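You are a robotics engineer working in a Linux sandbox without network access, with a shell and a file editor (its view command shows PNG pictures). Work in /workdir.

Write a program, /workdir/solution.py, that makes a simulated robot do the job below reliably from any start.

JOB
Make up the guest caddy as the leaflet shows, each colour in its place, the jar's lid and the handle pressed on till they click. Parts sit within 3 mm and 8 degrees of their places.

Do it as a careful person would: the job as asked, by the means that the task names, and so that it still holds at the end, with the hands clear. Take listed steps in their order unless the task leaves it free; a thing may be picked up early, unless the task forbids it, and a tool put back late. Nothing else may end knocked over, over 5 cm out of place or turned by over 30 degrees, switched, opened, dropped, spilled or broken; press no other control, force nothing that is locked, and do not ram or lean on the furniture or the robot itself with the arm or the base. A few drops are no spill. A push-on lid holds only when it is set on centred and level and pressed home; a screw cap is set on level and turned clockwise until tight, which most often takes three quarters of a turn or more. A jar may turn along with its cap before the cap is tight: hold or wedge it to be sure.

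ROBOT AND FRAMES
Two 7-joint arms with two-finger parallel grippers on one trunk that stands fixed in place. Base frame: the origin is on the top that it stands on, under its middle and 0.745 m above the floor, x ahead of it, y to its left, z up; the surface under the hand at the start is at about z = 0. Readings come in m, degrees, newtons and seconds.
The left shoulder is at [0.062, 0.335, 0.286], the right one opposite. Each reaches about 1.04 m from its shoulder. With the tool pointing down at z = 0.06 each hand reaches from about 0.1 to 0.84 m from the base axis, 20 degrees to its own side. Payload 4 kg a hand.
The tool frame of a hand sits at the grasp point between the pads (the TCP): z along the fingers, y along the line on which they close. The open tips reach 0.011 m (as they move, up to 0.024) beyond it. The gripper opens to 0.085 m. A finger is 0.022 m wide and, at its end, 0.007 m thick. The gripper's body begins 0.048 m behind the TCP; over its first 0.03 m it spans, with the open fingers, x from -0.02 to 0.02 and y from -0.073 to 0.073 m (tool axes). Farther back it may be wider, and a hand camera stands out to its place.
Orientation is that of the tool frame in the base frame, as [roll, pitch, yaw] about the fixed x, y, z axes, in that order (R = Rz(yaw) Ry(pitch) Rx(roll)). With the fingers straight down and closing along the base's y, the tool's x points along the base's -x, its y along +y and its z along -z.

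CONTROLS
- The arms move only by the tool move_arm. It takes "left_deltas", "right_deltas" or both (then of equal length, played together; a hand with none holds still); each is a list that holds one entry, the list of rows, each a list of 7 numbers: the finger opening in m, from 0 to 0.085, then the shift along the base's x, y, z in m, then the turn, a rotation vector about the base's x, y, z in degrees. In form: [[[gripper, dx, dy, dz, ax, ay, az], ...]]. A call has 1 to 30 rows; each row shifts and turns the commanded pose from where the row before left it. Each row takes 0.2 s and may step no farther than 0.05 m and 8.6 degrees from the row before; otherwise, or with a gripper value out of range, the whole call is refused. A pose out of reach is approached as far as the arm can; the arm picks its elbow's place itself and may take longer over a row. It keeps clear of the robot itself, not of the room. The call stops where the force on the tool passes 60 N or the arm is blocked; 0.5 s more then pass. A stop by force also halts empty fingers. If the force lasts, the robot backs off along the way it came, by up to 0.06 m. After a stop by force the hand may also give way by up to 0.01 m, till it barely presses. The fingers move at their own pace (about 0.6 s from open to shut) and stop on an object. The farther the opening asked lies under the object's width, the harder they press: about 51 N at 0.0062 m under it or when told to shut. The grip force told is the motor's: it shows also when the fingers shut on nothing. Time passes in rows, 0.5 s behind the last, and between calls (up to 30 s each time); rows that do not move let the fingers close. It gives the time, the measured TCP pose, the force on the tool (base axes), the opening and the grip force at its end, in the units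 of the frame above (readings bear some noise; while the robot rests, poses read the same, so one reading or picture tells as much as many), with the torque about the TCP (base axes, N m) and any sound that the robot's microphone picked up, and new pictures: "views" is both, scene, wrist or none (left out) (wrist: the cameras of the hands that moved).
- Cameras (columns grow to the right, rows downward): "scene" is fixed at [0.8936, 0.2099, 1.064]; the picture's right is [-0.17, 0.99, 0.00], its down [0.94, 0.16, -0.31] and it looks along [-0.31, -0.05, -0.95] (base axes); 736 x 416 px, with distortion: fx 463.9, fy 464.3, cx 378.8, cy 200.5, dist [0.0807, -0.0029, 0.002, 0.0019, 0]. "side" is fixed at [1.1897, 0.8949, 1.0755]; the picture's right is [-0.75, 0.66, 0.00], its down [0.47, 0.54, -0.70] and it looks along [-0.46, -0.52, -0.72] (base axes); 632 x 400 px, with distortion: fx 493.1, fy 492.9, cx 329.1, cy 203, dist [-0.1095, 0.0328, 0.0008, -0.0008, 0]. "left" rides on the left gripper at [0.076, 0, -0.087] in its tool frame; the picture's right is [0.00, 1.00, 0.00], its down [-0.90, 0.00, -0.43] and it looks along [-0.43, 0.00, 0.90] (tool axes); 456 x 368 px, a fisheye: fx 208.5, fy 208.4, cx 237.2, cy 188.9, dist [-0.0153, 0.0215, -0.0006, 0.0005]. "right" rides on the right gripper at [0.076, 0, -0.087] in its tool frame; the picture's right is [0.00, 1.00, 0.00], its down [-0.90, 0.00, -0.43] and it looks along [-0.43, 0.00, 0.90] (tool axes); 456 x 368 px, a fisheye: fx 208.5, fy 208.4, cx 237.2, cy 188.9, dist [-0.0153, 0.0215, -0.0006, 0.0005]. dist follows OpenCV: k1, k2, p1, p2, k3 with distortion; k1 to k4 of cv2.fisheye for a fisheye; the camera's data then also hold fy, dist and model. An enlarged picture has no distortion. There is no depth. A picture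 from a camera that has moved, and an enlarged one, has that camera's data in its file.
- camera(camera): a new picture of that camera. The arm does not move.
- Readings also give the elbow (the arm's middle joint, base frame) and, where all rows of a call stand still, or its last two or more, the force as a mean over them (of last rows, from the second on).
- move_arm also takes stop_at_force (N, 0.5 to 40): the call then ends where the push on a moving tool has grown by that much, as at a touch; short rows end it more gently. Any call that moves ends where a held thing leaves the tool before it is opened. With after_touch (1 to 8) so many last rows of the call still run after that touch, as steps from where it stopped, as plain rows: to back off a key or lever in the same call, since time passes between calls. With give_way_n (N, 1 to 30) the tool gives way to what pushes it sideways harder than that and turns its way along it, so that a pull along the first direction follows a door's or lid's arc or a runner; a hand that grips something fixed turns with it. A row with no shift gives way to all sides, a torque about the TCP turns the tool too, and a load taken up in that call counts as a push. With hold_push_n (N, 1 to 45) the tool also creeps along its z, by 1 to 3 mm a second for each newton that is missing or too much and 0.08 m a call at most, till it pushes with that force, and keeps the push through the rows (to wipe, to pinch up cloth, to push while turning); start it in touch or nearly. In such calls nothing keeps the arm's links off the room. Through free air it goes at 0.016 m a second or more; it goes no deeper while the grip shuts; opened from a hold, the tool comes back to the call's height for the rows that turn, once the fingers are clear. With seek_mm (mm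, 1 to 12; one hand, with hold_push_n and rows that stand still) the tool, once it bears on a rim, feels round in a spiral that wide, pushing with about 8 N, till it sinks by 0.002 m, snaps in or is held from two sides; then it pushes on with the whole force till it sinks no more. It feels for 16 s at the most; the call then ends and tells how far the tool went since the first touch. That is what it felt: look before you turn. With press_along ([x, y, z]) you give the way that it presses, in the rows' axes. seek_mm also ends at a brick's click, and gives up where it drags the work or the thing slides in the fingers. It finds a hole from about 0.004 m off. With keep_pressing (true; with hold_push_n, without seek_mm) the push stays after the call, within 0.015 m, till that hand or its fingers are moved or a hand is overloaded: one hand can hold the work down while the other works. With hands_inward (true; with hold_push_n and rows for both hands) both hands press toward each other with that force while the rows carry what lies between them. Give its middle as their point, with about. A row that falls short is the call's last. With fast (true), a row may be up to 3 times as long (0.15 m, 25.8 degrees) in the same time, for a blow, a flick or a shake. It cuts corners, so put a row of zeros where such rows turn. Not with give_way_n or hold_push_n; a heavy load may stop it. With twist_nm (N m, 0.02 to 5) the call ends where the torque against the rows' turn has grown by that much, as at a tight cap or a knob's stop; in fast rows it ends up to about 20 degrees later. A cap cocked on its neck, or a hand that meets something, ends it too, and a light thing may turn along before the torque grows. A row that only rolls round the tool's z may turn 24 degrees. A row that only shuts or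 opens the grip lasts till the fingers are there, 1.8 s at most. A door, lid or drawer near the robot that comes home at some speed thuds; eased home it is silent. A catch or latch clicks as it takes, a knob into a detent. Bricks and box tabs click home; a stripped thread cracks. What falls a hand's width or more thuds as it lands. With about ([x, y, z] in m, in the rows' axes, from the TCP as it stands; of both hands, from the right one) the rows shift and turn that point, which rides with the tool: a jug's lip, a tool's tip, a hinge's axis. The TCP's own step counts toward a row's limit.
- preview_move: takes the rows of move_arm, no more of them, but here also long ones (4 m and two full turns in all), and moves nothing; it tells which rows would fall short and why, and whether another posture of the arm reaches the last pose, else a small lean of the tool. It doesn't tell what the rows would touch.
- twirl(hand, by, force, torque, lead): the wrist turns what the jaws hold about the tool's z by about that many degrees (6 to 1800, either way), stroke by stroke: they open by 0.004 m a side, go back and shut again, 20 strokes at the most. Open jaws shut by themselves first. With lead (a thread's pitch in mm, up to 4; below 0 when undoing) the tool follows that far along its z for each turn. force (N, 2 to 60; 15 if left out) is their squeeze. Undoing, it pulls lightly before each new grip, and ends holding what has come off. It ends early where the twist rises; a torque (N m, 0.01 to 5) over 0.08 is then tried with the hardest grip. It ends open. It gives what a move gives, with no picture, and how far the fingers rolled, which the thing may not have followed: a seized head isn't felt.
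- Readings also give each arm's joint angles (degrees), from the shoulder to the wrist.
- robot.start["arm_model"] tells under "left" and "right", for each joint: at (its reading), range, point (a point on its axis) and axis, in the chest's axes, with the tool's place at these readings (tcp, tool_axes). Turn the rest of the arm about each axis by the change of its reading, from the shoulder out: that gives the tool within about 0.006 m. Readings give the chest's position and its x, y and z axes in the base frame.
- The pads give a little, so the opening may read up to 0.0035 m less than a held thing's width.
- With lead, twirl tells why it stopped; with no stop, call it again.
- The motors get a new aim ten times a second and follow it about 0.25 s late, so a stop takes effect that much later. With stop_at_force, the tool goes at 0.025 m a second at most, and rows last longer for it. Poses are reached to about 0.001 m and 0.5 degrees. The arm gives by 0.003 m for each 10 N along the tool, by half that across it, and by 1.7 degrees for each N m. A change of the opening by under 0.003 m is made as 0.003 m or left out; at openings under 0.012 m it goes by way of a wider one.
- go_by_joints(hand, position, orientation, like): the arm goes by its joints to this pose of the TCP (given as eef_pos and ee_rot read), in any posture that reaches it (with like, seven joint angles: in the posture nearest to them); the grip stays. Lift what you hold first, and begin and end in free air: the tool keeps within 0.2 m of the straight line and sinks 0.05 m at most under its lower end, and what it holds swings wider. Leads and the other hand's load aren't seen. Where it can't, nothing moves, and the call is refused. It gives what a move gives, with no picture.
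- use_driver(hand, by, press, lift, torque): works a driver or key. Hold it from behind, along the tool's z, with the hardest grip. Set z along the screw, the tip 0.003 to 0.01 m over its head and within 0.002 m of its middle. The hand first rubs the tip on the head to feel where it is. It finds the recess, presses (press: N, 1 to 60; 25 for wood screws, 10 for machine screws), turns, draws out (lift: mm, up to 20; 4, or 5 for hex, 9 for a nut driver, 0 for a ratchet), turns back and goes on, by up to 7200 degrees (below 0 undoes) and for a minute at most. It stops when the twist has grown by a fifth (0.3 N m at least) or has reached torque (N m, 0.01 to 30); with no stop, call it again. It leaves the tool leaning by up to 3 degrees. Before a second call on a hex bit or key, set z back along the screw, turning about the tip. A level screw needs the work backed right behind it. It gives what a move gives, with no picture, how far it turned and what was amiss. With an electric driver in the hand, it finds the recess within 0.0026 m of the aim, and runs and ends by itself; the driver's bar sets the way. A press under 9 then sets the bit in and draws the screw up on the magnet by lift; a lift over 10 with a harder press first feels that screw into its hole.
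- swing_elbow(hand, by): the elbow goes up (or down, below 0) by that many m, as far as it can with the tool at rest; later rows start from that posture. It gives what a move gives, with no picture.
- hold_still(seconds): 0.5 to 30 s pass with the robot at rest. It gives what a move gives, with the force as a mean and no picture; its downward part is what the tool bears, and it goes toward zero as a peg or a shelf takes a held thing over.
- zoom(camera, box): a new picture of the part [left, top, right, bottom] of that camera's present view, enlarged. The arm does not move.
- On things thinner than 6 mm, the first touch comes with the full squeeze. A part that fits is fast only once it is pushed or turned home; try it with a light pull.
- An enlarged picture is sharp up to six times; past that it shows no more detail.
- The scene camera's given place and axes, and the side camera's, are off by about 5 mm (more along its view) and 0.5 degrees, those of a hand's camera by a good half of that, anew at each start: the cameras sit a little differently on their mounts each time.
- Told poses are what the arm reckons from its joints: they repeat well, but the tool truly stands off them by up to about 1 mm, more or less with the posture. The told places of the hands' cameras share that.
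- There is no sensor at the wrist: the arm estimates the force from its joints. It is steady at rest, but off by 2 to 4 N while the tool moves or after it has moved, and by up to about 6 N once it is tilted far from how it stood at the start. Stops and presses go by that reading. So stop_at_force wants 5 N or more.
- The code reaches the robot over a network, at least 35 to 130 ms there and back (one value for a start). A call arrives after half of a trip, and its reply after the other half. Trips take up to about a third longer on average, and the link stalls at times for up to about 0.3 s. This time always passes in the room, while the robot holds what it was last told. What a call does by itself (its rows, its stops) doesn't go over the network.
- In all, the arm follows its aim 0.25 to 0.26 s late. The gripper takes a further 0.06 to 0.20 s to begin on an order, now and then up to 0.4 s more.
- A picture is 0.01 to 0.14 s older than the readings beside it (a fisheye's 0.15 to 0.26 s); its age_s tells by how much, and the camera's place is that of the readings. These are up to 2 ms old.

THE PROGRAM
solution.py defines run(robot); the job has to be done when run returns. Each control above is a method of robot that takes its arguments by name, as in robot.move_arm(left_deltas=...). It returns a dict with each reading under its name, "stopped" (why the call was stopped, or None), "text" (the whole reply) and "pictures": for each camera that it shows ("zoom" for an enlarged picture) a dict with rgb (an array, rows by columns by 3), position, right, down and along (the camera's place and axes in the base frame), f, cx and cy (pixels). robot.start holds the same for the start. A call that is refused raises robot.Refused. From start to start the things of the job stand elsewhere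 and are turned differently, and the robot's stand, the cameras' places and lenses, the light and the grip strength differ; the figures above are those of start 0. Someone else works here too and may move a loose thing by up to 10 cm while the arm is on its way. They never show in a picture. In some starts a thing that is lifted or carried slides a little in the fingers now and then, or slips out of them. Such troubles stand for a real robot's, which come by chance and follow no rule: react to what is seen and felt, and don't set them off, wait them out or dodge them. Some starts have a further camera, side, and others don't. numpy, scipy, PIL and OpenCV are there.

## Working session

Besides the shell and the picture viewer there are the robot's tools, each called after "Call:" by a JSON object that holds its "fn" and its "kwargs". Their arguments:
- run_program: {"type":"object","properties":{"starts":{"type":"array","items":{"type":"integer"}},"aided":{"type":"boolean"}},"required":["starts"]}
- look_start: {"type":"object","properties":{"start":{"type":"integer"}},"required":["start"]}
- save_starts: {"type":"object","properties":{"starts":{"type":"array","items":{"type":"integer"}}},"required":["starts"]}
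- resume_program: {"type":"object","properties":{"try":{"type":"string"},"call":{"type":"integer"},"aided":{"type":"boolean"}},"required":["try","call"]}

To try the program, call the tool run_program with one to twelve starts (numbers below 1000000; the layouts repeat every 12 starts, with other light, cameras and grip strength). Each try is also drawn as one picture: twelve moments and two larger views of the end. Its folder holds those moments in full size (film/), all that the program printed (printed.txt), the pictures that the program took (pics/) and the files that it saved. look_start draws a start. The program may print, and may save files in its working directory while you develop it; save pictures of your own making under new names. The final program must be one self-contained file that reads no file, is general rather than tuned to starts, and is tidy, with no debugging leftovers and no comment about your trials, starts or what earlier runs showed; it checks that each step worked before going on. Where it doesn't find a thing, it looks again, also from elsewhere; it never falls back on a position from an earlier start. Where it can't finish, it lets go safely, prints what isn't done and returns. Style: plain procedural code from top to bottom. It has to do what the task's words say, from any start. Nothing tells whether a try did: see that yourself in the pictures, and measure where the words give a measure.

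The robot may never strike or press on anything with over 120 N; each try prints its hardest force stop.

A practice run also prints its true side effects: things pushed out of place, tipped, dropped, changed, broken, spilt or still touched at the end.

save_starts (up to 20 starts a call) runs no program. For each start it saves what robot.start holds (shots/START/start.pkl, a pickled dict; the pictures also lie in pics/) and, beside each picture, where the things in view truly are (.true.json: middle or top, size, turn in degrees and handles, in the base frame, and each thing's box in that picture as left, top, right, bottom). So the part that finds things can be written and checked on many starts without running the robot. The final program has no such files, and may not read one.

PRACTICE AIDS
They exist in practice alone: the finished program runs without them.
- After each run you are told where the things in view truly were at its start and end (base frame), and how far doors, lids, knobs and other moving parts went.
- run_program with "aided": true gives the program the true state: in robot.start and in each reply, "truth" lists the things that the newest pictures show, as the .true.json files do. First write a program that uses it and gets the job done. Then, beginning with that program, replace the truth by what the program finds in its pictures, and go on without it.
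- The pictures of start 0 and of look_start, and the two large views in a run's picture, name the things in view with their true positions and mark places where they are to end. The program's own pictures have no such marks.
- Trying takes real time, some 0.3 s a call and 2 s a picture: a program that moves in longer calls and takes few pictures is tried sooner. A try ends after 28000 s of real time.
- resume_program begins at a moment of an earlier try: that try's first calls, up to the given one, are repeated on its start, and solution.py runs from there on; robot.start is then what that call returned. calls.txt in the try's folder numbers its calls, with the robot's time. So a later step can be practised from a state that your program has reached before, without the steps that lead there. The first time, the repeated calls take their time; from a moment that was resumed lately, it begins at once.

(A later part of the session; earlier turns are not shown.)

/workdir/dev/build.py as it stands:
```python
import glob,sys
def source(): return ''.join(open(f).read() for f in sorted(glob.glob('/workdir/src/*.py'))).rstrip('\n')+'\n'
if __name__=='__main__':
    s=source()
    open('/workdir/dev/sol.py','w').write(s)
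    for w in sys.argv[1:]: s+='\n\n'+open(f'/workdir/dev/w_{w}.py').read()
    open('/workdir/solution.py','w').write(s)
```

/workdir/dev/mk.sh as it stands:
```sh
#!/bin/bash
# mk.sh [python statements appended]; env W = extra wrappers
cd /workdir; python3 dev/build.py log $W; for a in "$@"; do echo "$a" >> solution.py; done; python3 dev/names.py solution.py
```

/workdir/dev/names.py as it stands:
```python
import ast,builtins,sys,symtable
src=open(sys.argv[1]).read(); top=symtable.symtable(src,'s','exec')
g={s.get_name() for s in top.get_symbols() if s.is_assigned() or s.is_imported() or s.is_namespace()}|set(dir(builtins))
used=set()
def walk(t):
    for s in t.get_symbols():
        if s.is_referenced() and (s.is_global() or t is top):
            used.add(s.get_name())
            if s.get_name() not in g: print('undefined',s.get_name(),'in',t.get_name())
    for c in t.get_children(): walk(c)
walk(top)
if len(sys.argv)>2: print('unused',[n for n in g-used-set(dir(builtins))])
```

```bash
cd /workdir; cat dev/w_stress.py; dev/mk.sh "ONLY=[0,1,2,16,17]; STOP=18"
```

```text
import random
RATE = 0.25
RATES = {}
_R = SimpleNamespace(armed=None, rng=None, truth=[], n={})
_carry_out = carry_out
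def carry_out(plan):
    _R.rng = _R.rng or random.Random(float(state.tray[0, 3]))
    rate = RATES.get(plan.part.kind, RATE) / (1 + 3 * _R.n.get(plan.part.name, 0))
    _R.armed = (_R.rng.random() < .3 and 'lift' or 'travel') if _R.rng.random() < rate else None
    try: _carry_out(plan)
    finally: _R.armed = None
def _drop(hand, steps):
    part = load_of(hand); _R.armed = None; _R.n[part.name] = _R.n.get(part.name, 0) + 1
    w = state.opening[hand]; wide = min(OPEN, part.width + .012)
    rows = [[float(w if k < len(steps) - 2 else wide), *map(float, s)] for k, s in enumerate(steps)] + [[float(wide)] + [0.] * 6]
    ask('move_arm', **{hand + '_deltas': [rows[-30:]]}, views='none'); pause(hand); pause(hand); note('DROP', part.name)
    return 'the held thing left the tool'
_follow, _draw = follow, draw
def follow(hand, poses):
    if _R.armed == 'travel' and load_of(hand):
        path = list(accumulate(spaced([tool_pose(hand), *poses]), stepped, initial=tool_pose(hand)))
        k = _R.rng.randint(2, len(path)); j = max(1, k - 8)
        if j > 1 and _follow(hand, path[1:j]): return state.now['stopped']
        return _drop(hand, spaced([tool_pose(hand), *path[j:k]]))
    return _follow(hand, poses)
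def draw(hand, shift):
    if _R.armed == 'lift' and load_of(hand):
        return _drop(hand, np.tile(np.r_[shift, 0, 0, 0] / 6, (6, 1)))
    return _draw(hand, shift)
_ask = ask
_NAMES = {'green': 'shampoo', 'yellow': 'conditioner', 'blue': 'body wash', 'pink': 'lotion', 'orange': 'bath cap', 'teal': 'travel tooth', 'red': 'travel tooth', 'lavender': 'lavender', 'slate': 'toothbrush block'}
def ask(control, **k):
    _ask(control, **k)
    if control in ('zoom', 'camera') and state.now.get('truth'): _R.truth = (_R.truth + list(state.now['truth']))[-80:]
_find_again = find_again
def find_again(part):
    _R.truth = []
    _find_again(part)
    key = _NAMES.get(part.colour) or ('nail' if part.kind == 'carton' else part.kind)
    seen = {(tuple(t.get('centre', ())), t.get('tilt'), t.get('yaw')) for t in _R.truth if key in t['name']}
    if part.pose is not None: seen = sorted(seen, key=lambda t: np.linalg.norm(t[0] - middle_of(part)))[:1]
    for c, tilt, yaw in seen: note('   TRUE', part.name, carry(inverse(state.tray), c) / MM, 'tilt', tilt, part.pose is not None and ('tilt', round(tilt_of(part.pose)), 'miss', ((middle_of(part) - c) / MM).round(1)))
_step2 = do_step
def do_step(part):
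    if part.host and not part.host.done or getattr(part, 'gave_up', 0): return
    try: _step2(part)
    except Stuck as e:
        if str(e) == 'stop': raise
        note('FAILED', part.name, e); print('FAILED', e); part.gave_up = 1
        pickle.dump({k: v for k, v in vars(state).items() if k not in ('robot', 'now')}, open(f'failed_{state.parts.index(part):02d}.pkl', 'wb'))
        if 'divider' in part.kind: raise
```

Call:
{"fn": "run_program", "kwargs": {"starts": [60,50,41]}}

```text
start 60: the program ran to its end; ended at 514 s after 307 calls; force stops 0; side effects: none; picture: runs/040_start60/film.png
truly, at the start (base frame, m): long divider middle [0.668, 0.21, 0.029], turned 90.0 degrees; short divider middle [0.605, -0.045, 0.029], turned 90.0 degrees; short divider middle [0.605, 0.465, 0.029], turned 90.0 degrees; bottle block middle [0.437, 0.005, 0.034], turned 90.0 degrees; bottle block middle [0.437, 0.415, 0.034], turned 90.0 degrees; toothbrush block middle [0.437, -0.095, 0.034], turned 90.0 degrees; soap dish middle [0.667, -0.11, 0.034], turned 174.0 degrees; lavender soap middle [0.665, -0.03, 0.023], turned 90.0 degrees; travel shampoo bottle middle [0.562, -0.194, 0.054], turned 146.0 degrees; travel conditioner bottle middle [0.688, 0.553, 0.054], turned 137.0 degrees; travel body wash bottle middle [0.644, -0.179, 0.054], turned -74.0 degrees; travel lotion bottle middle [0.492, -0.188, 0.054], turned -65.0 degrees; travel toothbrush middle [0.428, 0.554, 0.076], turned 90.0 degrees; travel toothbrush middle [0.478, 0.602, 0.076], turned 90.0 degrees; bath cap carton middle [0.437, 0.502, 0.047], turned 90.0 degrees; nail kit carton middle [0.522, 0.406, 0.047], turned 90.0 degrees
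truly, at the end (base frame, m): long divider middle [0.545, 0.211, 0.035], turned 90.0 degrees; short divider middle [0.545, 0.177, 0.035], turned 180.0 degrees; short divider middle [0.545, 0.243, 0.035], turned 180.0 degrees; bottle block middle [0.437, 0.005, 0.034], turned 90.0 degrees; bottle block middle [0.437, 0.415, 0.034], turned 90.0 degrees; toothbrush block middle [0.437, -0.095, 0.034], turned 90.0 degrees; soap dish middle [0.667, -0.11, 0.034], turned 174.0 degrees; lavender soap middle [0.665, -0.03, 0.023], turned 90.0 degrees; travel shampoo bottle middle [0.562, -0.194, 0.054], turned 146.0 degrees; travel conditioner bottle middle [0.688, 0.553, 0.054], turned 137.0 degrees; travel body wash bottle middle [0.644, -0.179, 0.054], turned -74.0 degrees; travel lotion bottle middle [0.492, -0.188, 0.054], turned -65.0 degrees; travel toothbrush middle [0.428, 0.554, 0.076], turned 90.0 degrees; travel toothbrush middle [0.478, 0.602, 0.076], turned 90.0 degrees; bath cap carton middle [0.58, 0.268, 0.053], turned 90.0 degrees; nail kit carton middle [0.579, 0.309, 0.053], turned 90.0 degrees

start 50: the program ran to its end; ended at 540 s after 326 calls; force stops 0; side effects: none; picture: runs/040_start50/film.png
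truly, at the start (base frame, m): long divider middle [0.55, -0.041, 0.029], turned 45.0 degrees; short divider middle [0.325, -0.177, 0.029], turned 45.0 degrees; short divider middle [0.686, 0.184, 0.029], turned 45.0 degrees; bottle block middle [0.242, -0.023, 0.034], turned 45.0 degrees; bottle block middle [0.572, 0.325, 0.034], turned 59.0 degrees; toothbrush block middle [0.171, -0.093, 0.034], turned 45.0 degrees; soap dish middle [0.295, -0.09, 0.034], turned 45.0 degrees; lavender soap middle [0.356, -0.235, 0.023], turned 93.0 degrees; travel shampoo bottle middle [0.316, -0.298, 0.054], turned 28.0 degrees; travel conditioner bottle middle [0.771, 0.259, 0.054], turned -121.0 degrees; travel body wash bottle middle [0.188, -0.163, 0.054], turned 76.0 degrees; travel lotion bottle middle [0.267, -0.177, 0.054], turned -179.0 degrees; travel toothbrush middle [0.624, 0.372, 0.076], turned 45.0 degrees; travel toothbrush middle [0.693, 0.371, 0.076], turned 45.0 degrees; bath cap carton middle [0.784, 0.175, 0.047], turned -132.0 degrees; nail kit carton middle [0.585, 0.201, 0.047], turned 45.0 degrees
truly, at the end (base frame, m): long divider middle [0.464, 0.046, 0.035], turned 45.0 degrees; short divider middle [0.44, 0.023, 0.035], turned 135.0 degrees; short divider middle [0.487, 0.069, 0.035], turned -45.0 degrees; bottle block middle [0.242, -0.023, 0.034], turned 45.0 degrees; bottle block middle [0.572, 0.325, 0.034], turned 59.0 degrees; toothbrush block middle [0.171, -0.093, 0.034], turned 45.0 degrees; soap dish middle [0.295, -0.09, 0.034], turned 45.0 degrees; lavender soap middle [0.356, -0.235, 0.023], turned 93.0 degrees; travel shampoo bottle middle [0.316, -0.298, 0.054], turned 28.0 degrees; travel conditioner bottle middle [0.771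, 0.259, 0.054], turned -121.0 degrees; travel body wash bottle middle [0.188, -0.163, 0.054], turned 76.0 degrees; travel lotion bottle middle [0.267, -0.177, 0.054], turned -179.0 degrees; travel toothbrush middle [0.624, 0.372, 0.076], turned 45.0 degrees; travel toothbrush middle [0.693, 0.371, 0.076], turned 45.0 degrees; bath cap carton middle [0.528, 0.064, 0.053], turned -135.0 degrees; nail kit carton middle [0.557, 0.093, 0.053], turned 45.0 degrees

start 41: the program ran to its end; ended at 513 s after 311 calls; force stops 0; side effects: none; picture: runs/040_start41/film.png
truly, at the start (base frame, m): long divider middle [0.585, -0.076, 0.029], turned 45.0 degrees; short divider middle [0.361, -0.212, 0.029], turned 45.0 degrees; short divider middle [0.721, 0.148, 0.029], turned 45.0 degrees; bottle block middle [0.277, -0.058, 0.034], turned 45.0 degrees; bottle block middle [0.567, 0.232, 0.034], turned 45.0 degrees; toothbrush block middle [0.206, -0.129, 0.034], turned 45.0 degrees; soap dish middle [0.33, -0.125, 0.034], turned 45.0 degrees; lavender soap middle [0.4, -0.29, 0.023], turned -113.0 degrees; travel shampoo bottle middle [0.272, -0.254, 0.054], turned -49.0 degrees; travel conditioner bottle middle [0.702, 0.289, 0.054], turned 145.0 degrees; travel body wash bottle middle [0.195, -0.201, 0.054], turned -110.0 degrees; travel lotion bottle middle [0.329, -0.322, 0.054], turned 169.0 degrees; travel toothbrush middle [0.659, 0.337, 0.076], turned 45.0 degrees; travel toothbrush middle [0.728, 0.335, 0.076], turned 45.0 degrees; bath cap carton middle [0.629, 0.293, 0.047], turned 45.0 degrees; nail kit carton middle [0.621, 0.165, 0.047], turned 45.0 degrees
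truly, at the end (base frame, m): long divider middle [0.499, 0.01, 0.035], turned 45.0 degrees; short divider middle [0.476, -0.013, 0.035], turned 135.0 degrees; short divider middle [0.523, 0.034, 0.035], turned -45.0 degrees; bottle block middle [0.277, -0.058, 0.034], turned 45.0 degrees; bottle block middle [0.567, 0.232, 0.034], turned 45.0 degrees; toothbrush block middle [0.207, -0.129, 0.034], turned 45.0 degrees; soap dish middle [0.33, -0.125, 0.034], turned 45.0 degrees; lavender soap middle [0.4, -0.29, 0.023], turned -113.0 degrees; travel shampoo bottle middle [0.272, -0.254, 0.054], turned -49.0 degrees; travel conditioner bottle middle [0.702, 0.289, 0.054], turned 145.0 degrees; travel body wash bottle middle [0.195, -0.201, 0.054], turned -110.0 degrees; travel lotion bottle middle [0.329, -0.322, 0.054], turned 169.0 degrees; travel toothbrush middle [0.659, 0.337, 0.076], turned 45.0 degrees; travel toothbrush middle [0.728, 0.335, 0.076], turned 45.0 degrees; bath cap carton middle [0.565, 0.028, 0.053], turned 44.0 degrees; nail kit carton middle [0.593, 0.058, 0.053], turned 45.0 degrees
```

```bash
cd /workdir; for f in runs/040_start*/log.txt; do echo $f; sed -n '/STEP orange/,$p' $f | grep -E "\] grip |LOST|!|in_hand|put " | cut -c1-150; done
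```

```text
runs/040_start41/log.txt
[245] grip 54.8 1.8 0.7
[247] grip 54.8 1.3 0.85
[249] grip 54.8 2.8 1.0
[254]    fit 31 measure_in_hand carton 0.98 [-0.77 -0.9   0.43 -0.28  0.12 -0.09]
[261] put orange carton short 0.884 slide 0.0 off [ 0.4  -0.39  0.88  0.24 -0.34 -0.37] [0.9, 0.7, -0.6]
[282] grip 55.2 0.8 0.7
[284] grip 54.8 2.1 0.85
[286] grip 54.8 0.5 1.0
[288] grip 54.8 2.8 1.15
[292]    fit 35 measure_in_hand carton 0.97 [-0.71 -1.02  1.22 -0.09  0.03 -0.06]
[299] put white carton short 0.8966 slide 0.0 off [-0.07  0.4   0.9  -0.08 -0.34  0.2 ] [2.7, 0.5, 0.6]
runs/040_start50/log.txt
[232] grip 40.0 0.5 0.7
[234] grip 39.6 2.6 0.85
[238]    fit 33 measure_in_hand carton 0.97 [-0.69 -0.77  0.46  0.31  0.02  0.1 ]
[240] put orange carton short 0.2326 slide 0.0 off [-0.71 -0.15  0.23 -0.07 -0.07  0.07] [-0.9, -1.6, 0.8]
[260] grip 54.7 1.0 0.7
[262] grip 54.7 1.0 0.85
[264] grip 54.7 2.9 1.0
[268]    fit 36 measure_in_hand carton 0.96 [ 0.25  0.58  1.47  0.13 -0.11 -0.01]
[275] put orange carton short 0.9645 slide 0.0 off [ 0.25 -0.03  0.96  0.03  0.19  0.15] [-0.8, 0.4, -1.0]
[295] grip 54.7 0.7 0.7
[297] grip 54.7 1.0 0.85
[299] grip 54.7 2.2 1.0
[301] grip 54.7 1.2 1.15
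[303] grip 54.7 2.5 1.3
[307]    fit 40 measure_in_hand carton 0.97 [-0.4   0.69  0.63  0.25 -0.14  0.09]
[314] put white carton short 0.3779 slide 0.0 off [ 0.58  0.18  0.38  0.01 -0.07 -0.03] [0.4, -1.4, -1.0]
runs/040_start60/log.txt
[242] grip 54.8 1.5 0.7
[244] grip 54.8 0.5 0.85
[246] grip 54.8 2.2 1.0
[248] grip 54.8 0.9 1.15
[250] grip 54.8 2.5 1.3
[255]    fit 36 measure_in_hand carton 0.98 [-0.37 -1.15  0.34  0.02 -0.11  0.08]
[262] put orange carton short 0.6962 slide 0.0 off [ 0.56  0.04  0.7  -0.12 -0.03 -0.09] [-0.6, 0.2, 1.5]
[280] grip 54.8 1.1 0.7
[282] grip 54.8 0.8 0.85
[284] grip 54.8 2.5 1.0
[288]    fit 41 measure_in_hand carton 0.98 [ 0.25 -1.04  0.29  0.1  -0.04 -0.  ]
[295] put white carton short 1.4964 slide 0.0 off [-0.48 -0.26  1.5  -0.09 -0.36 -0.19] [-0.8, 0.4, 1.6]
```

```bash
cd /workdir; cp -r src dev/src_bak10; W=stress dev/mk.sh "RATE=0.14; RATES={'brush':.6,'carton':.3,'handle':.3,'jar':.25,'lid':.25}"
```

```text
(no output)
```

Call:
{"fn": "run_program", "kwargs": {"starts": [1032,1033,1034,1035,1036,1037,1038,1039], "aided": true}}

```text
start 1032: the program ran to its end; ended at 1383 s after 781 calls; force stops 0; side effects: none; picture: runs/041_start1032/film.png
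truly, at the start (base frame, m): long divider middle [0.668, 0.21, 0.029], turned 90.0 degrees; short divider middle [0.605, -0.045, 0.029], turned 90.0 degrees; short divider middle [0.605, 0.465, 0.029], turned 90.0 degrees; bottle block middle [0.437, 0.005, 0.034], turned 90.0 degrees; bottle block middle [0.437, 0.415, 0.034], turned 90.0 degrees; toothbrush block middle [0.437, -0.095, 0.034], turned 90.0 degrees; soap dish middle [0.667, -0.11, 0.034], turned 174.0 degrees; lavender soap middle [0.665, -0.03, 0.023], turned 90.0 degrees; travel shampoo bottle middle [0.562, -0.194, 0.054], turned 146.0 degrees; travel conditioner bottle middle [0.688, 0.553, 0.054], turned 137.0 degrees; travel body wash bottle middle [0.644, -0.179, 0.054], turned -74.0 degrees; travel lotion bottle middle [0.492, -0.188, 0.054], turned -65.0 degrees; travel toothbrush middle [0.428, 0.554, 0.076], turned 90.0 degrees; travel toothbrush middle [0.478, 0.602, 0.076], turned 90.0 degrees; bath cap carton middle [0.437, 0.502, 0.047], turned 90.0 degrees; nail kit carton middle [0.522, 0.406, 0.047], turned 90.0 degrees
truly, at the end (base frame, m): long divider middle [0.546, 0.21, 0.035], turned 90.0 degrees; short divider middle [0.546, 0.176, 0.035], turned 180.0 degrees; short divider middle [0.545, 0.243, 0.035], turned 0.0 degrees; bottle block middle [0.512, 0.132, 0.04], turned 91.0 degrees; bottle block middle [0.512, 0.288, 0.04], turned 91.0 degrees; toothbrush block middle [0.511, 0.209, 0.04], turned 91.0 degrees; soap dish middle [0.58, 0.132, 0.04], turned -90.0 degrees; lavender soap middle [0.665, -0.03, 0.023], turned 90.0 degrees; travel shampoo bottle middle [0.513, 0.111, 0.06], turned 139.0 degrees; travel conditioner bottle middle [0.512, 0.153, 0.06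], turned 134.0 degrees; travel body wash bottle middle [0.513, 0.267, 0.06], turned -74.0 degrees; travel lotion bottle middle [0.513, 0.308, 0.06], turned 177.0 degrees; travel toothbrush middle [0.472, 0.144, 0.049], turned 3.0 degrees; travel toothbrush middle [0.478, 0.602, 0.076], turned 90.0 degrees; bath cap carton middle [0.437, 0.502, 0.047], turned 90.0 degrees; nail kit carton middle [0.522, 0.406, 0.047], turned 90.0 degrees
Stopped: 0.40847545864908313 is not a number from -0.4 to 0.4
Not done: teal toothbrush, red toothbrush, jar, soap, jar's lid, orange carton, white carton, handle

start 1033: the program ran to its end; ended at 1719 s after 1061 calls; force stops 0; side effects: none; picture: runs/041_start1033/film.png
truly, at the start (base frame, m): long divider middle [0.668, 0.21, 0.029], turned 90.0 degrees; short divider middle [0.605, -0.045, 0.029], turned 90.0 degrees; short divider middle [0.605, 0.465, 0.029], turned 90.0 degrees; bottle block middle [0.528, 0.003, 0.034], turned 28.0 degrees; bottle block middle [0.437, 0.415, 0.034], turned 90.0 degrees; toothbrush block middle [0.521, -0.177, 0.034], turned 138.0 degrees; soap dish middle [0.625, -0.183, 0.034], turned -145.0 degrees; lavender soap middle [0.668, -0.016, 0.023], turned 37.0 degrees; travel shampoo bottle middle [0.652, -0.09, 0.054], turned 173.0 degrees; travel conditioner bottle middle [0.438, 0.595, 0.054], turned 166.0 degrees; travel body wash bottle middle [0.45, -0.119, 0.054], turned 58.0 degrees; travel lotion bottle middle [0.567, -0.076, 0.054], turned -40.0 degrees; travel toothbrush middle [0.428, 0.554, 0.076], turned 90.0 degrees; travel toothbrush middle [0.478, 0.602, 0.076], turned 90.0 degrees; bath cap carton middle [0.437, 0.502, 0.047], turned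 90.0 degrees; nail kit carton middle [0.522, 0.406, 0.047], turned 90.0 degrees
truly, at the end (base frame, m): long divider middle [0.546, 0.21, 0.035], turned 90.0 degrees; short divider middle [0.545, 0.177, 0.035], turned 180.0 degrees; short divider middle [0.545, 0.242, 0.035], turned -180.0 degrees; bottle block middle [0.514, 0.132, 0.04], turned 90.0 degrees; bottle block middle [0.512, 0.288, 0.04], turned 90.0 degrees; toothbrush block middle [0.511, 0.21, 0.04], turned 90.0 degrees; soap dish middle [0.58, 0.131, 0.04], turned -89.0 degrees; lavender soap middle [0.58, 0.131, 0.067], turned -90.0 degrees; travel shampoo bottle middle [0.513, 0.111, 0.06], turned 176.0 degrees; travel conditioner bottle middle [0.513, 0.153, 0.06], turned 168.0 degrees; travel body wash bottle middle [0.513, 0.268, 0.06], turned 57.0 degrees; travel lotion bottle middle [0.512, 0.308, 0.06], turned -45.0 degrees; travel toothbrush middle [0.514, 0.195, 0.082], turned 91.0 degrees; travel toothbrush middle [0.514, 0.225, 0.082], turned 89.0 degrees; bath cap carton middle [0.58, 0.268, 0.053], turned 90.0 degrees; nail kit carton middle [0.579, 0.31, 0.053], turned -90.0 degrees

start 1034: the program ran to its end; ended at 281 s after 118 calls; force stops 0; side effects: none; picture: runs/041_start1034/film.png
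truly, at the start (base frame, m): long divider middle [0.55, -0.041, 0.029], turned 45.0 degrees; short divider middle [0.325, -0.177, 0.029], turned 45.0 degrees; short divider middle [0.686, 0.184, 0.029], turned 45.0 degrees; bottle block middle [0.242, -0.023, 0.034], turned 45.0 degrees; bottle block middle [0.572, 0.325, 0.034], turned 59.0 degrees; toothbrush block middle [0.171, -0.093, 0.034], turned 45.0 degrees; soap dish middle [0.295, -0.09, 0.034], turned 45.0 degrees; lavender soap middle [0.356, -0.235, 0.023], turned 93.0 degrees; travel shampoo bottle middle [0.316, -0.298, 0.054], turned 28.0 degrees; travel conditioner bottle middle [0.771, 0.259, 0.054], turned -121.0 degrees; travel body wash bottle middle [0.188, -0.163, 0.054], turned 76.0 degrees; travel lotion bottle middle [0.267, -0.177, 0.054], turned -179.0 degrees; travel toothbrush middle [0.624, 0.372, 0.076], turned 45.0 degrees; travel toothbrush middle [0.693, 0.371, 0.076], turned 45.0 degrees; bath cap carton middle [0.784, 0.175, 0.047], turned -132.0 degrees; nail kit carton middle [0.585, 0.201, 0.047], turned 45.0 degrees
truly, at the end (base frame, m): long divider middle [0.529, -0.02, 0.019], turned 45.0 degrees; short divider middle [0.325, -0.177, 0.029], turned 45.0 degrees; short divider middle [0.686, 0.184, 0.029], turned 45.0 degrees; bottle block middle [0.242, -0.023, 0.034], turned 45.0 degrees; bottle block middle [0.572, 0.325, 0.034], turned 59.0 degrees; toothbrush block middle [0.171, -0.093, 0.034], turned 45.0 degrees; soap dish middle [0.295, -0.09, 0.034], turned 45.0 degrees; lavender soap middle [0.356, -0.235, 0.023], turned 93.0 degrees; travel shampoo bottle middle [0.316, -0.298, 0.054], turned 28.0 degrees; travel conditioner bottle middle [0.771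, 0.259, 0.054], turned -121.0 degrees; travel body wash bottle middle [0.188, -0.163, 0.054], turned 76.0 degrees; travel lotion bottle middle [0.267, -0.177, 0.054], turned -179.0 degrees; travel toothbrush middle [0.624, 0.372, 0.076], turned 45.0 degrees; travel toothbrush middle [0.693, 0.371, 0.076], turned 45.0 degrees; bath cap carton middle [0.784, 0.175, 0.047], turned -132.0 degrees; nail kit carton middle [0.585, 0.201, 0.047], turned 45.0 degrees
FAILED there is no way to take the long divider
Stopped: there is no way to take the long divider
Not done: long divider, left short divider, right short divider, left bottle block, right bottle block, toothbrush block, soap dish, green bottle, yellow bottle, blue bottle, pink bottle, teal toothbrush, red toothbrush, jar, soap, jar's lid, orange carton, white carton, handle

start 1035: the program ran to its end; ended at 1968 s after 1234 calls; force stops 0; side effects: none; picture: runs/041_start1035/film.png
truly, at the start (base frame, m): long divider middle [0.668, 0.21, 0.029], turned 90.0 degrees; short divider middle [0.605, -0.045, 0.029], turned 90.0 degrees; short divider middle [0.605, 0.465, 0.029], turned 90.0 degrees; bottle block middle [0.437, 0.005, 0.034], turned 90.0 degrees; bottle block middle [0.437, 0.415, 0.034], turned 90.0 degrees; toothbrush block middle [0.437, -0.095, 0.034], turned 90.0 degrees; soap dish middle [0.539, -0.016, 0.034], turned 1.0 degrees; lavender soap middle [0.667, -0.11, 0.023], turned 110.0 degrees; travel shampoo bottle middle [0.547, -0.142, 0.054], turned -136.0 degrees; travel conditioner bottle middle [0.595, 0.607, 0.054], turned -160.0 degrees; travel body wash bottle middle [0.461, -0.181, 0.054], turned 178.0 degrees; travel lotion bottle middle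 [0.617, -0.183, 0.054], turned 138.0 degrees; travel toothbrush middle [0.428, 0.554, 0.076], turned 90.0 degrees; travel toothbrush middle [0.478, 0.602, 0.076], turned 90.0 degrees; bath cap carton middle [0.437, 0.502, 0.047], turned 90.0 degrees; nail kit carton middle [0.658, 0.401, 0.047], turned -69.0 degrees
truly, at the end (base frame, m): long divider middle [0.545, 0.21, 0.035], turned 90.0 degrees; short divider middle [0.545, 0.177, 0.035], turned 180.0 degrees; short divider middle [0.545, 0.243, 0.035], turned 0.0 degrees; bottle block middle [0.512, 0.132, 0.04], turned 90.0 degrees; bottle block middle [0.512, 0.288, 0.04], turned 90.0 degrees; toothbrush block middle [0.511, 0.209, 0.04], turned 89.0 degrees; soap dish middle [0.58, 0.131, 0.04], turned 90.0 degrees; lavender soap middle [0.579, 0.131, 0.067], turned 90.0 degrees; travel shampoo bottle middle [0.512, 0.112, 0.06], turned -136.0 degrees; travel conditioner bottle middle [0.512, 0.152, 0.06], turned 59.0 degrees; travel body wash bottle middle [0.512, 0.267, 0.06], turned 176.0 degrees; travel lotion bottle middle [0.512, 0.309, 0.06], turned 136.0 degrees; travel toothbrush middle [0.514, 0.195, 0.082], turned 90.0 degrees; travel toothbrush middle [0.515, 0.224, 0.082], turned 89.0 degrees; bath cap carton middle [0.579, 0.267, 0.053], turned 89.0 degrees; nail kit carton middle [0.579, 0.31, 0.053], turned -89.0 degrees

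start 1036: the program ran to its end; ended at 610 s after 310 calls; force stops 0; side effects: none; picture: runs/041_start1036/film.png
truly, at the start (base frame, m): long divider middle [0.668, 0.21, 0.029], turned 90.0 degrees; short divider middle [0.605, -0.045, 0.029], turned 90.0 degrees; short divider middle [0.605, 0.465, 0.029], turned 90.0 degrees; bottle block middle [0.437, 0.005, 0.034], turned 90.0 degrees; bottle block middle [0.437, 0.415, 0.034], turned 90.0 degrees; toothbrush block middle [0.537, -0.102, 0.034], turned -94.0 degrees; soap dish middle [0.522, -0.005, 0.034], turned 90.0 degrees; lavender soap middle [0.676, -0.089, 0.023], turned -129.0 degrees; travel shampoo bottle middle [0.673, -0.013, 0.054], turned 43.0 degrees; travel conditioner bottle middle [0.548, 0.567, 0.054], turned -172.0 degrees; travel body wash bottle middle [0.595, -0.17, 0.054], turned 135.0 degrees; travel lotion bottle middle [0.472, -0.165, 0.054], turned 118.0 degrees; travel toothbrush middle [0.428, 0.554, 0.076], turned 90.0 degrees; travel toothbrush middle [0.478, 0.602, 0.076], turned 90.0 degrees; bath cap carton middle [0.437, 0.502, 0.047], turned 90.0 degrees; nail kit carton middle [0.65, 0.439, 0.047], turned 6.0 degrees
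truly, at the end (base frame, m): long divider middle [0.545, 0.21, 0.035], turned 90.0 degrees; short divider middle [0.435, 0.17, 0.015], turned -90.0 degrees; short divider middle [0.605, 0.465, 0.029], turned 90.0 degrees; bottle block middle [0.437, 0.005, 0.034], turned 90.0 degrees; bottle block middle [0.437, 0.415, 0.034], turned 90.0 degrees; toothbrush block middle [0.537, -0.102, 0.034], turned -94.0 degrees; soap dish middle [0.522, -0.005, 0.034], turned 90.0 degrees; lavender soap middle [0.676, -0.089, 0.023], turned -129.0 degrees; travel shampoo bottle middle [0.673, -0.013, 0.054], turned 44.0 degrees; travel conditioner bottle middle [0.548, 0.567, 0.054], turned -172.0 degrees; travel body wash bottle middle [0.595, -0.17, 0.054], turned 135.0 degrees; travel lotion bottle middle [0.472, -0.165, 0.054], turned 118.0 degrees; travel toothbrush middle [0.428, 0.554, 0.076], turned 90.0 degrees; travel toothbrush middle [0.478, 0.602, 0.076], turned 90.0 degrees; bath cap carton middle [0.437, 0.502, 0.047], turned 90.0 degrees; nail kit carton middle [0.65, 0.439, 0.047], turned 6.0 degrees
FAILED there is no way to take the left short divider
Stopped: there is no way to take the left short divider
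Not done: left short divider, right short divider, left bottle block, right bottle block, toothbrush block, soap dish, green bottle, yellow bottle, blue bottle, pink bottle, teal toothbrush, red toothbrush, jar, soap, jar's lid, orange carton, white carton, handle

start 1037: the program ran to its end; ended at 1488 s after 957 calls; force stops 0; side effects: none; picture: runs/041_start1037/film.png
truly, at the start (base frame, m): long divider middle [0.585, -0.076, 0.029], turned 45.0 degrees; short divider middle [0.361, -0.212, 0.029], turned 45.0 degrees; short divider middle [0.721, 0.148, 0.029], turned 45.0 degrees; bottle block middle [0.277, -0.058, 0.034], turned 45.0 degrees; bottle block middle [0.567, 0.232, 0.034], turned 45.0 degrees; toothbrush block middle [0.206, -0.129, 0.034], turned 45.0 degrees; soap dish middle [0.33, -0.125, 0.034], turned 45.0 degrees; lavender soap middle [0.4, -0.29, 0.023], turned -113.0 degrees; travel shampoo bottle middle [0.272, -0.254, 0.054], turned -49.0 degrees; travel conditioner bottle middle [0.702, 0.289, 0.054], turned 145.0 degrees; travel body wash bottle middle [0.195, -0.201, 0.054], turned -110.0 degrees; travel lotion bottle middle [0.329, -0.322, 0.054], turned 169.0 degrees; travel toothbrush middle [0.659, 0.337, 0.076], turned 45.0 degrees; travel toothbrush middle [0.728, 0.335, 0.076], turned 45.0 degrees; bath cap carton middle [0.629, 0.293, 0.047], turned 45.0 degrees; nail kit carton middle [0.621, 0.165, 0.047], turned 45.0 degrees
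truly, at the end (base frame, m): long divider middle [0.498, 0.011, 0.035], turned 45.0 degrees; short divider middle [0.475, -0.012, 0.035], turned -45.0 degrees; short divider middle [0.522, 0.035, 0.035], turned -45.0 degrees; bottle block middle [0.419, -0.021, 0.04], turned 46.0 degrees; bottle block middle [0.531, 0.09, 0.04], turned 45.0 degrees; toothbrush block middle [0.474, 0.035, 0.04], turned 44.0 degrees; soap dish middle [0.467, -0.069, 0.04], turned 45.0 degrees; lavender soap middle [0.467, -0.069, 0.067], turned -136.0 degrees; travel shampoo bottle middle [0.405, -0.036, 0.06], turned -47.0 degrees; travel conditioner bottle middle [0.434, -0.006, 0.06], turned 146.0 degrees; travel body wash bottle middle [0.516, 0.075, 0.06], turned -117.0 degrees; travel lotion bottle middle [0.545, 0.104, 0.06], turned 171.0 degrees; travel toothbrush middle [0.466, 0.022, 0.082], turned 44.0 degrees; travel toothbrush middle [0.487, 0.043, 0.082], turned 43.0 degrees; bath cap carton middle [0.563, 0.028, 0.053], turned 45.0 degrees; nail kit carton middle [0.592, 0.057, 0.053], turned 45.0 degrees

start 1038: the program ran to its end; ended at 278 s after 119 calls; force stops 0; side effects: none; picture: runs/041_start1038/film.png
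truly, at the start (base frame, m): long divider middle [0.55, -0.041, 0.029], turned 45.0 degrees; short divider middle [0.325, -0.177, 0.029], turned 45.0 degrees; short divider middle [0.686, 0.184, 0.029], turned 45.0 degrees; bottle block middle [0.242, -0.023, 0.034], turned 45.0 degrees; bottle block middle [0.532, 0.267, 0.034], turned 45.0 degrees; toothbrush block middle [0.171, -0.093, 0.034], turned 45.0 degrees; soap dish middle [0.295, -0.09, 0.034], turned 45.0 degrees; lavender soap middle [0.378, -0.209, 0.023], turned 45.0 degrees; travel shampoo bottle middle [0.161, -0.168, 0.054], turned 1.0 degrees; travel conditioner bottle middle [0.73, 0.327, 0.054], turned -147.0 degrees; travel body wash bottle middle [0.318, -0.236, 0.054], turned 119.0 degrees; travel lotion bottle middle [0.231, -0.127, 0.054], turned 11.0 degrees; travel toothbrush middle [0.624, 0.372, 0.076], turned 45.0 degrees; travel toothbrush middle [0.693, 0.371, 0.076], turned 45.0 degrees; bath cap carton middle [0.593, 0.329, 0.047], turned 45.0 degrees; nail kit carton middle [0.694, 0.12, 0.047], turned -46.0 degrees
truly, at the end (base frame, m): long divider middle [0.53, -0.024, 0.018], turned 45.0 degrees; short divider middle [0.325, -0.177, 0.029], turned 45.0 degrees; short divider middle [0.686, 0.184, 0.029], turned 45.0 degrees; bottle block middle [0.242, -0.023, 0.034], turned 45.0 degrees; bottle block middle [0.532, 0.267, 0.034], turned 45.0 degrees; toothbrush block middle [0.171, -0.093, 0.034], turned 45.0 degrees; soap dish middle [0.295, -0.09, 0.034], turned 45.0 degrees; lavender soap middle [0.378, -0.209, 0.023], turned 45.0 degrees; travel shampoo bottle middle [0.161, -0.168, 0.054], turned 1.0 degrees; travel conditioner bottle middle [0.73, 0.327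, 0.054], turned -147.0 degrees; travel body wash bottle middle [0.318, -0.236, 0.054], turned 119.0 degrees; travel lotion bottle middle [0.231, -0.127, 0.054], turned 11.0 degrees; travel toothbrush middle [0.624, 0.372, 0.076], turned 45.0 degrees; travel toothbrush middle [0.693, 0.371, 0.076], turned 45.0 degrees; bath cap carton middle [0.593, 0.329, 0.047], turned 45.0 degrees; nail kit carton middle [0.694, 0.12, 0.047], turned -46.0 degrees
FAILED there is no way to take the long divider
Stopped: there is no way to take the long divider
Not done: long divider, left short divider, right short divider, left bottle block, right bottle block, toothbrush block, soap dish, green bottle, yellow bottle, blue bottle, pink bottle, teal toothbrush, red toothbrush, jar, soap, jar's lid, orange carton, white carton, handle

start 1039: the program ran to its end; ended at 5437 s after 2770 calls; force stops 0; side effects: none; picture: runs/041_start1039/film.png
truly, at the start (base frame, m): long divider middle [0.668, 0.21, 0.029], turned 90.0 degrees; short divider middle [0.605, -0.045, 0.029], turned 90.0 degrees; short divider middle [0.605, 0.465, 0.029], turned 90.0 degrees; bottle block middle [0.437, 0.005, 0.034], turned 90.0 degrees; bottle block middle [0.437, 0.415, 0.034], turned 90.0 degrees; toothbrush block middle [0.602, -0.171, 0.034], turned -110.0 degrees; soap dish middle [0.522, -0.005, 0.034], turned 90.0 degrees; lavender soap middle [0.66, -0.083, 0.023], turned 73.0 degrees; travel shampoo bottle middle [0.52, -0.185, 0.054], turned 163.0 degrees; travel conditioner bottle middle [0.555, 0.579, 0.054], turned 122.0 degrees; travel body wash bottle middle [0.479, -0.119, 0.054], turned 125.0 degrees; travel lotion bottle middle [0.525, -0.095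, 0.054], turned 90.0 degrees; travel toothbrush middle [0.428, 0.554, 0.076], turned 90.0 degrees; travel toothbrush middle [0.478, 0.602, 0.076], turned 90.0 degrees; bath cap carton middle [0.516, 0.402, 0.047], turned 130.0 degrees; nail kit carton middle [0.671, 0.527, 0.047], turned -114.0 degrees
truly, at the end (base frame, m): long divider middle [0.545, 0.209, 0.035], turned 90.0 degrees; short divider middle [0.546, 0.176, 0.035], turned -180.0 degrees; short divider middle [0.545, 0.242, 0.035], turned -180.0 degrees; bottle block middle [0.512, 0.132, 0.04], turned 90.0 degrees; bottle block middle [0.512, 0.288, 0.04], turned -90.0 degrees; toothbrush block middle [0.511, 0.21, 0.04], turned 90.0 degrees; soap dish middle [0.58, 0.13, 0.04], turned 90.0 degrees; lavender soap middle [0.516, -0.01, 0.023], turned -135.0 degrees; travel shampoo bottle middle [0.512, 0.111, 0.06], turned 166.0 degrees; travel conditioner bottle middle [0.512, 0.153, 0.06], turned 122.0 degrees; travel body wash bottle middle [0.512, 0.267, 0.06], turned 127.0 degrees; travel lotion bottle middle [0.512, 0.309, 0.06], turned 95.0 degrees; travel toothbrush middle [0.515, 0.195, 0.082], turned 92.0 degrees; travel toothbrush middle [0.514, 0.225, 0.082], turned 90.0 degrees; bath cap carton middle [0.537, -0.129, 0.047], turned 45.0 degrees; nail kit carton middle [0.579, 0.309, 0.053], turned 90.0 degrees
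FAILED the jar does not go into its place
FAILED the soap does not go into its place
FAILED the orange carton does not go into its place
```

```bash
cd /workdir; sed -n '/STEP teal/,$p' runs/041_start1032/log.txt | grep -v "  fit " | cut -c1-190 | tail -32; for s in 1034 1038; do sed -n '/STEP long/,$p' runs/041_start$s/log.txt | cut -c1-170 | tail -12; done;  sed -n '/STEP left short/,$p' runs/041_start1036/log.txt | grep -v "  fit "| cut -c1-170 | tail -22
```

```text
[703] STEP teal toothbrush t 1225.3 real 2044
[703] plan teal toothbrush place left 0.0092 0.0222 15.787
[704]    at left 1.0936 [-30.0, 22.7, 2.5, 98.8, -1.0, 58.9, 32.6]
[718] grip 10.0 24.4 7.0
[723] DROP teal toothbrush
[723]    at left 48.1469 [6.7, 21.3, -6.3, 88.6, 2.5, 70.0, -13.6]
[724] LOST teal toothbrush [-44.14  32.65 119.91   0.02  -0.21   0.15]
[725]    at left 0.3065 [7.3, 19.6, -6.6, 101.7, 2.7, 59.0, -15.1]
[729]     search teal toothbrush 0.29 0.4026 [-149.32   65.38    4.85   17.42   89.99  -32.78]
[731]    at left 0.9411 [19.2, 23.7, 14.2, 96.3, -6.5, 60.4, -111.3]
[735]    at left 1.0263 [1.7, 27.5, -13.9, 90.6, 6.8, 62.8, -5.6]
[740]    at left 0.6315 [-4.7, 26.2, -25.5, 95.0, 12.5, 61.6, 107.3]
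[742] dump round 4 teal toothbrush
[742]    mould 0.7343
[742] find_again teal toothbrush 0.8493 [-91.68  39.79  55.85 -54.52  92.41 -94.25]
[742]    TRUE teal toothbrush [-37.96   2.07  54.9 ] tilt 90 ('tilt', 91, 'miss', array([-1.4,  1. ,  0.2]))
[742] plan teal toothbrush offer right 0.01 0.023 8.2898
[745]    at left 1.0 [-11.5, 16.3, 39.9, 80.6, -10.1, 86.9, -79.3]
[749]    at right 0.254 [31.4, 55.8, -13.8, 52.8, -19.4, 68.2, 118.4]
[758] grip 10.0 17.9 7.0
[763]   ! move_arm ['heard: thud']
[765] DROP teal toothbrush
[765]    at right 199.7 [52.4, 35.7, 8.0, 81.0, -17.4, 42.9, 60.6]
[773]    at right 1.0666 [33.4, 43.8, -8.7, 69.2, 6.4, 67.2, -3.6]
[780]    at right 1.3 [-48.6, 15.0, -11.6, 79.4, 3.1, 86.0, 87.2]
[780] END real 2237
[109]    at right 0.38 [40.9, 39.0, 11.8, 61.4, -7.5, 80.4, 5.6]
[114]    at right 0.4619 [43.7, 36.1, 18.4, 67.5, -10.7, 78.1, -110.3]
[116] dump round 1 long divider
[116]    mould 0.7958
[116]    mould 0.7663
[116]    mould 0.7596
[116]    mould 0.7567
[116] find_again long divider 0.9672 [109.63  -1.39   2.38   0.14 -71.68   0.1 ]
[116]    TRUE long divider [92.3  -0.58  7.  ] tilt 76 ('tilt', 72, 'miss', array([ 0.2, -1.4,  0.7]))
[116] FAILED long divider there is no way to take the long divider
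[118]    at right 1.0 [-31.7, 14.3, 11.4, 80.2, -2.7, 85.7, 93.1]
[118] END real 517
[117]    mould 0.8094
[117]    mould 0.7883
[117]    mould 0.751
[117]    mould 0.7428
[117]    mould 0.736
[117]    mould 0.735
[117]    mould 0.732
[117] find_again long divider 0.945 [ 80.09  -1.26  10.98 140.64   0.23 112.05]
[117]    TRUE long divider [97.23 -2.51  6.  ] tilt 103 ('tilt', 103, 'miss', array([0.5, 1.3, 1.2]))
[117] FAILED long divider there is no way to take the long divider
[119]    at right 0.5 [-29.6, 14.4, 14.2, 80.2, -3.2, 85.7, 93.4]
[119] END real 515
[240]    at left 0.28 [9.5, 18.8, -21.5, 104.7, 8.0, 57.8, 110.9]
[242] dump round 2 left short divider
[242]    mould 0.7657
[242] find_again left short divider 0.9519 [-114.95 -106.96   26.6   122.56   42.31  124.83]
[242]    TRUE left short divider [ -99.53 -101.65   26.17] tilt 93 ('tilt', 92, 'miss', array([ 0.6,  0.2, -0.2]))
[242] plan handle place left 0.018 0.031 15.7267
[243]    at left 0.2793 [13.4, 7.2, -12.0, 122.1, 12.7, 38.2, 55.9]
[249] plan handle place left 0.018 0.031 15.725
[250]    at left 0.4234 [13.7, 6.1, -12.4, 123.7, 13.5, 37.1, 54.4]
[264] grip 17.6 26.9 7.0
[266]    at left 0.5492 [10.1, 22.5, -8.4, 101.4, 11.3, 42.2, 65.3]
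[275]   ! move_arm ['stopped in row 18 (left hand): touch']
[275] put handle short 3.8555 slide 0.0 off [-0.34 -1.07  3.86  0.12 -0.05  0.  ] [-1.5, -0.6, 0.7]
[279] plan left short divider rest left 0.034 0.04 7.9269
[280]    at left 0.2252 [-5.7, 31.7, -22.6, 122.1, -16.8, 20.3, 73.1]
[294] grip 34.0 26.8 7.0
[296]    at left 0.4899 [12.5, 29.8, -7.1, 114.2, 5.6, 35.8, 66.8]
[302]   ! move_arm ['stopped in row 18 (left hand): touch']
[302] put left short divider short 0.3865 slide 0.0 off [-0.21  0.1   0.39  0.03 -0.03 -0.12] [-1.7, 0.6, 1.9]
[306] FAILED left short divider there is no way to take the left short divider
[310]    at left 0.7 [-9.3, 16.7, 43.1, 80.8, -11.1, 87.2, -77.7]
[310] END real 1080
```

```bash
cd /workdir; sed -n '/STEP jar t/,$p' runs/041_start1039/log.txt | grep -v "  fit \|   at \|arm near\|\] grip " | cut -c1-150 | head -90
```

```text
[772] STEP jar t 1315.7 real 2264
[772] plan jar rest left 0.056 0.069 15.3763
[789]   ! move_arm ['stopped in row 8 (left hand): touch']
[789] put jar short 1.2186 slide 0.0 off [ 0.81  0.52  1.22  0.05 -0.01 -0.26] [0.2, 1.4, -0.1]
[793] plan jar rest left 0.056 0.069 15.8062
[812]   ! move_arm ['stopped in row 7 (left hand): touch']
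[812] put jar short 1.4533 slide 0.0 off [ 0.74 -0.1   1.45 -0.07 -0.14  0.04] [-1.5, 1.7, 0.4]
[816] plan jar rest left 0.056 0.069 15.8062
[836]   ! move_arm ['stopped in row 8 (left hand): touch']
[836] put jar short 1.6027 slide 0.0 off [-0.22 -0.04  1.6  -0.09  0.25 -0.06] [0.1, 1.7, 0.1]
[840] plan jar rest left 0.056 0.069 15.6183
[861]   ! move_arm ['stopped in row 8 (left hand): touch']
[861] put jar short 1.0732 slide 0.0 off [0.41 0.53 1.07 0.24 0.1  0.05] [-0.7, 1.0, -0.3]
[865] plan jar rest left 0.056 0.069 15.8071
[886]   ! move_arm ['stopped in row 8 (left hand): touch']
[886] put jar short 1.1322 slide 0.0 off [ 0.48  0.41  1.13 -0.13 -0.01  0.34] [0.3, 1.1, -1.1]
[890] plan jar rest left 0.056 0.069 15.8054
[907] DROP jar
[908] LOST jar [-80.23 260.15 100.97   0.11  -0.07 -89.86]
[912]     search jar 0.7064 0.8567 [-90.31 240.62   0.06  -0.06   0.13  -0.  ]
[912] find_again jar 0.8817 [-90.31 240.62   0.06  -0.06   0.13  -0.  ]
[912] plan jar rest left 0.056 0.069 15.8065
[933]   ! move_arm ['stopped in row 8 (left hand): touch']
[933] put jar short 1.8131 slide 0.0 off [ 0.32  0.2   1.81  0.15 -0.19  0.34] [0.3, 2.9, -0.5]
[937] plan jar rest left 0.056 0.069 15.8053
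[958]   ! move_arm ['stopped in row 7 (left hand): touch']
[958] put jar short 0.8525 slide 0.0 off [ 0.47  0.21  0.85  0.38  0.01 -0.06] [-0.1, 1.4, -0.2]
[962] plan jar rest left 0.056 0.069 15.6182
[983]   ! move_arm ['stopped in row 7 (left hand): touch']
[983] put jar short 0.7876 slide 0.0 off [ 0.57 -0.08  0.79  0.16  0.16 -0.05] [-0.6, 1.1, 0.7]
[987] plan jar rest left 0.056 0.069 15.8071
[1005]   ! move_arm ['stopped in row 8 (left hand): touch']
[1005] put jar short 0.8734 slide 0.0 off [ 0.1   0.49  0.87 -0.17  0.24 -0.36] [-1.4, 1.3, -1.9]
[1009] plan jar rest left 0.056 0.069 15.8039
[1027] put jar short 0.3988 slide 0.0 off [ 0.74  0.38  0.4  -0.01 -0.17  0.14] [-0.9, 1.9, 3.0]
[1031] plan jar rest left 0.056 0.069 15.6152
[1049]   ! move_arm ['stopped in row 7 (left hand): touch']
[1049] put jar short 1.699 slide 0.0 off [ 0.08  0.47  1.7   0.28  0.19 -0.25] [-0.5, 1.4, -0.4]
[1053] plan jar rest left 0.056 0.069 15.6192
[1072]   ! move_arm ['stopped in row 7 (left hand): touch']
[1072] put jar short 1.0103 slide 0.0 off [ 0.16  0.29  1.01 -0.14  0.03 -0.26] [0.4, 1.4, 0.2]
[1076] plan jar rest left 0.056 0.069 15.6199
[1093]   ! move_arm ['stopped in row 8 (left hand): touch']
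[1093] put jar short 0.9496 slide 0.0 off [ 0.35  0.25  0.95 -0.01 -0.02 -0.16] [0.1, 0.9, 0.2]
[1097] plan jar rest left 0.056 0.069 15.8067
[1117]   ! move_arm ['stopped in row 8 (left hand): touch']
[1117] put jar short 1.5106 slide 0.0 off [-0.4  -0.23  1.51  0.06 -0.06  0.04] [-0.4, 0.1, -0.7]
[1121] plan jar rest left 0.056 0.069 15.806
[1142]   ! move_arm ['stopped in row 8 (left hand): touch']
[1142] put jar short 1.1035 slide 0.0 off [ 0.41 -0.21  1.1   0.16 -0.31 -0.06] [0.2, 0.9, -0.1]
[1146] plan jar rest left 0.056 0.069 15.6182
[1165]   ! move_arm ['stopped in row 8 (left hand): touch']
[1165] put jar short 1.4444 slide 0.0 off [ 0.87 -0.31  1.44 -0.01  0.07  0.34] [-1.0, 0.9, -0.3]
[1169] plan jar rest left 0.056 0.069 15.8063
[1189]   ! move_arm ['stopped in row 7 (left hand): touch']
[1189] put jar short 0.6847 slide 0.0 off [ 0.3   0.34  0.68 -0.06  0.23  0.25] [0.6, 1.9, -1.4]
[1193] plan jar rest left 0.056 0.069 15.8052
[1209]   ! move_arm ['stopped in row 8 (left hand): touch']
[1209] put jar short 0.6057 slide 0.0 off [ 0.01  0.11  0.61 -0.09 -0.1   0.13] [-1.0, 0.8, -0.4]
[1213] plan jar rest left 0.056 0.069 15.6167
[1229]   ! move_arm ['stopped in row 8 (left hand): touch']
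[1229] put jar short 1.0234 slide 0.0 off [ 0.12  0.61  1.02  0.21 -0.23 -0.25] [-0.9, 3.4, 0.1]
[1233] plan jar rest left 0.056 0.069 15.8064
[1252]   ! move_arm ['stopped in row 8 (left hand): touch']
[1252] put jar short 1.5252 slide 0.0 off [ 0.29 -0.04  1.53  0.01 -0.18  0.34] [-0.3, 1.9, -2.2]
[1256] plan jar rest left 0.056 0.069 15.8054
[1276]   ! move_arm ['stopped in row 8 (left hand): touch']
[1276] put jar short 1.1152 slide 0.0 off [-0.12 -0.09  1.12  0.16 -0.02 -0.17] [-0.3, 1.5, -0.7]
[1280] plan jar rest left 0.056 0.069 15.6191
[1296]   ! move_arm ['stopped in row 8 (left hand): touch']
[1296] put jar short 1.7457 slide 0.0 off [ 0.1  -0.21  1.75  0.09  0.22 -0.05] [0.4, 1.5, 0.0]
[1300] plan jar rest left 0.056 0.069 15.8066
[1316]   ! move_arm ['stopped in row 8 (left hand): touch']
[1316] put jar short 1.272 slide 0.0 off [ 0.85  0.15  1.27 -0.24 -0.13  0.23] [1.8, 2.8, -0.9]
[1320] FAILED jar the jar does not go into its place
[1320] STEP soap t 2734.6 real 7089
[1320] plan soap rest right 0.062 0.075 14.4951
[1346]   ! move_arm ['stopped in row 8 (right hand): touch']
[1346] put soap short 0.6267 slide 0.0 off [ 0.07 -0.43  0.63  0.05 -0.2   0.16] [0.0, 0.6, 1.9]
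[1350] plan soap rest right 0.062 0.075 15.7843
[1367]   ! move_arm ['stopped in row 8 (right hand): touch']
[1367] put soap short 0.891 slide 0.0 off [-0.44  0.29  0.89  0.25 -0.11  0.08] [0.6, -0.9, 0.9]
[1371] plan soap rest right 0.062 0.075 15.7833
[1390] DROP soap
[1391] LOST soap [ -50.49 -260.15   50.77    0.75   -0.43 -179.85]
[1395]     search soap 0.8603 1.0 [ -25.36 -259.52    1.5     0.01    0.03   -1.17]
[1395] find_again soap 1.025 [ -25.36 -259.52    1.5     0.01    0.03   -1.17]
[1395]    TRUE soap [ -25.7  -259.56   11.17] tilt 0 ('tilt', 0, 'miss', array([0.3, 0. , 1.1]))
[1395] plan soap rest right 0.062 0.075 15.7749
[1416]   ! move_arm ['stopped in row 7 (right hand): touch']
```

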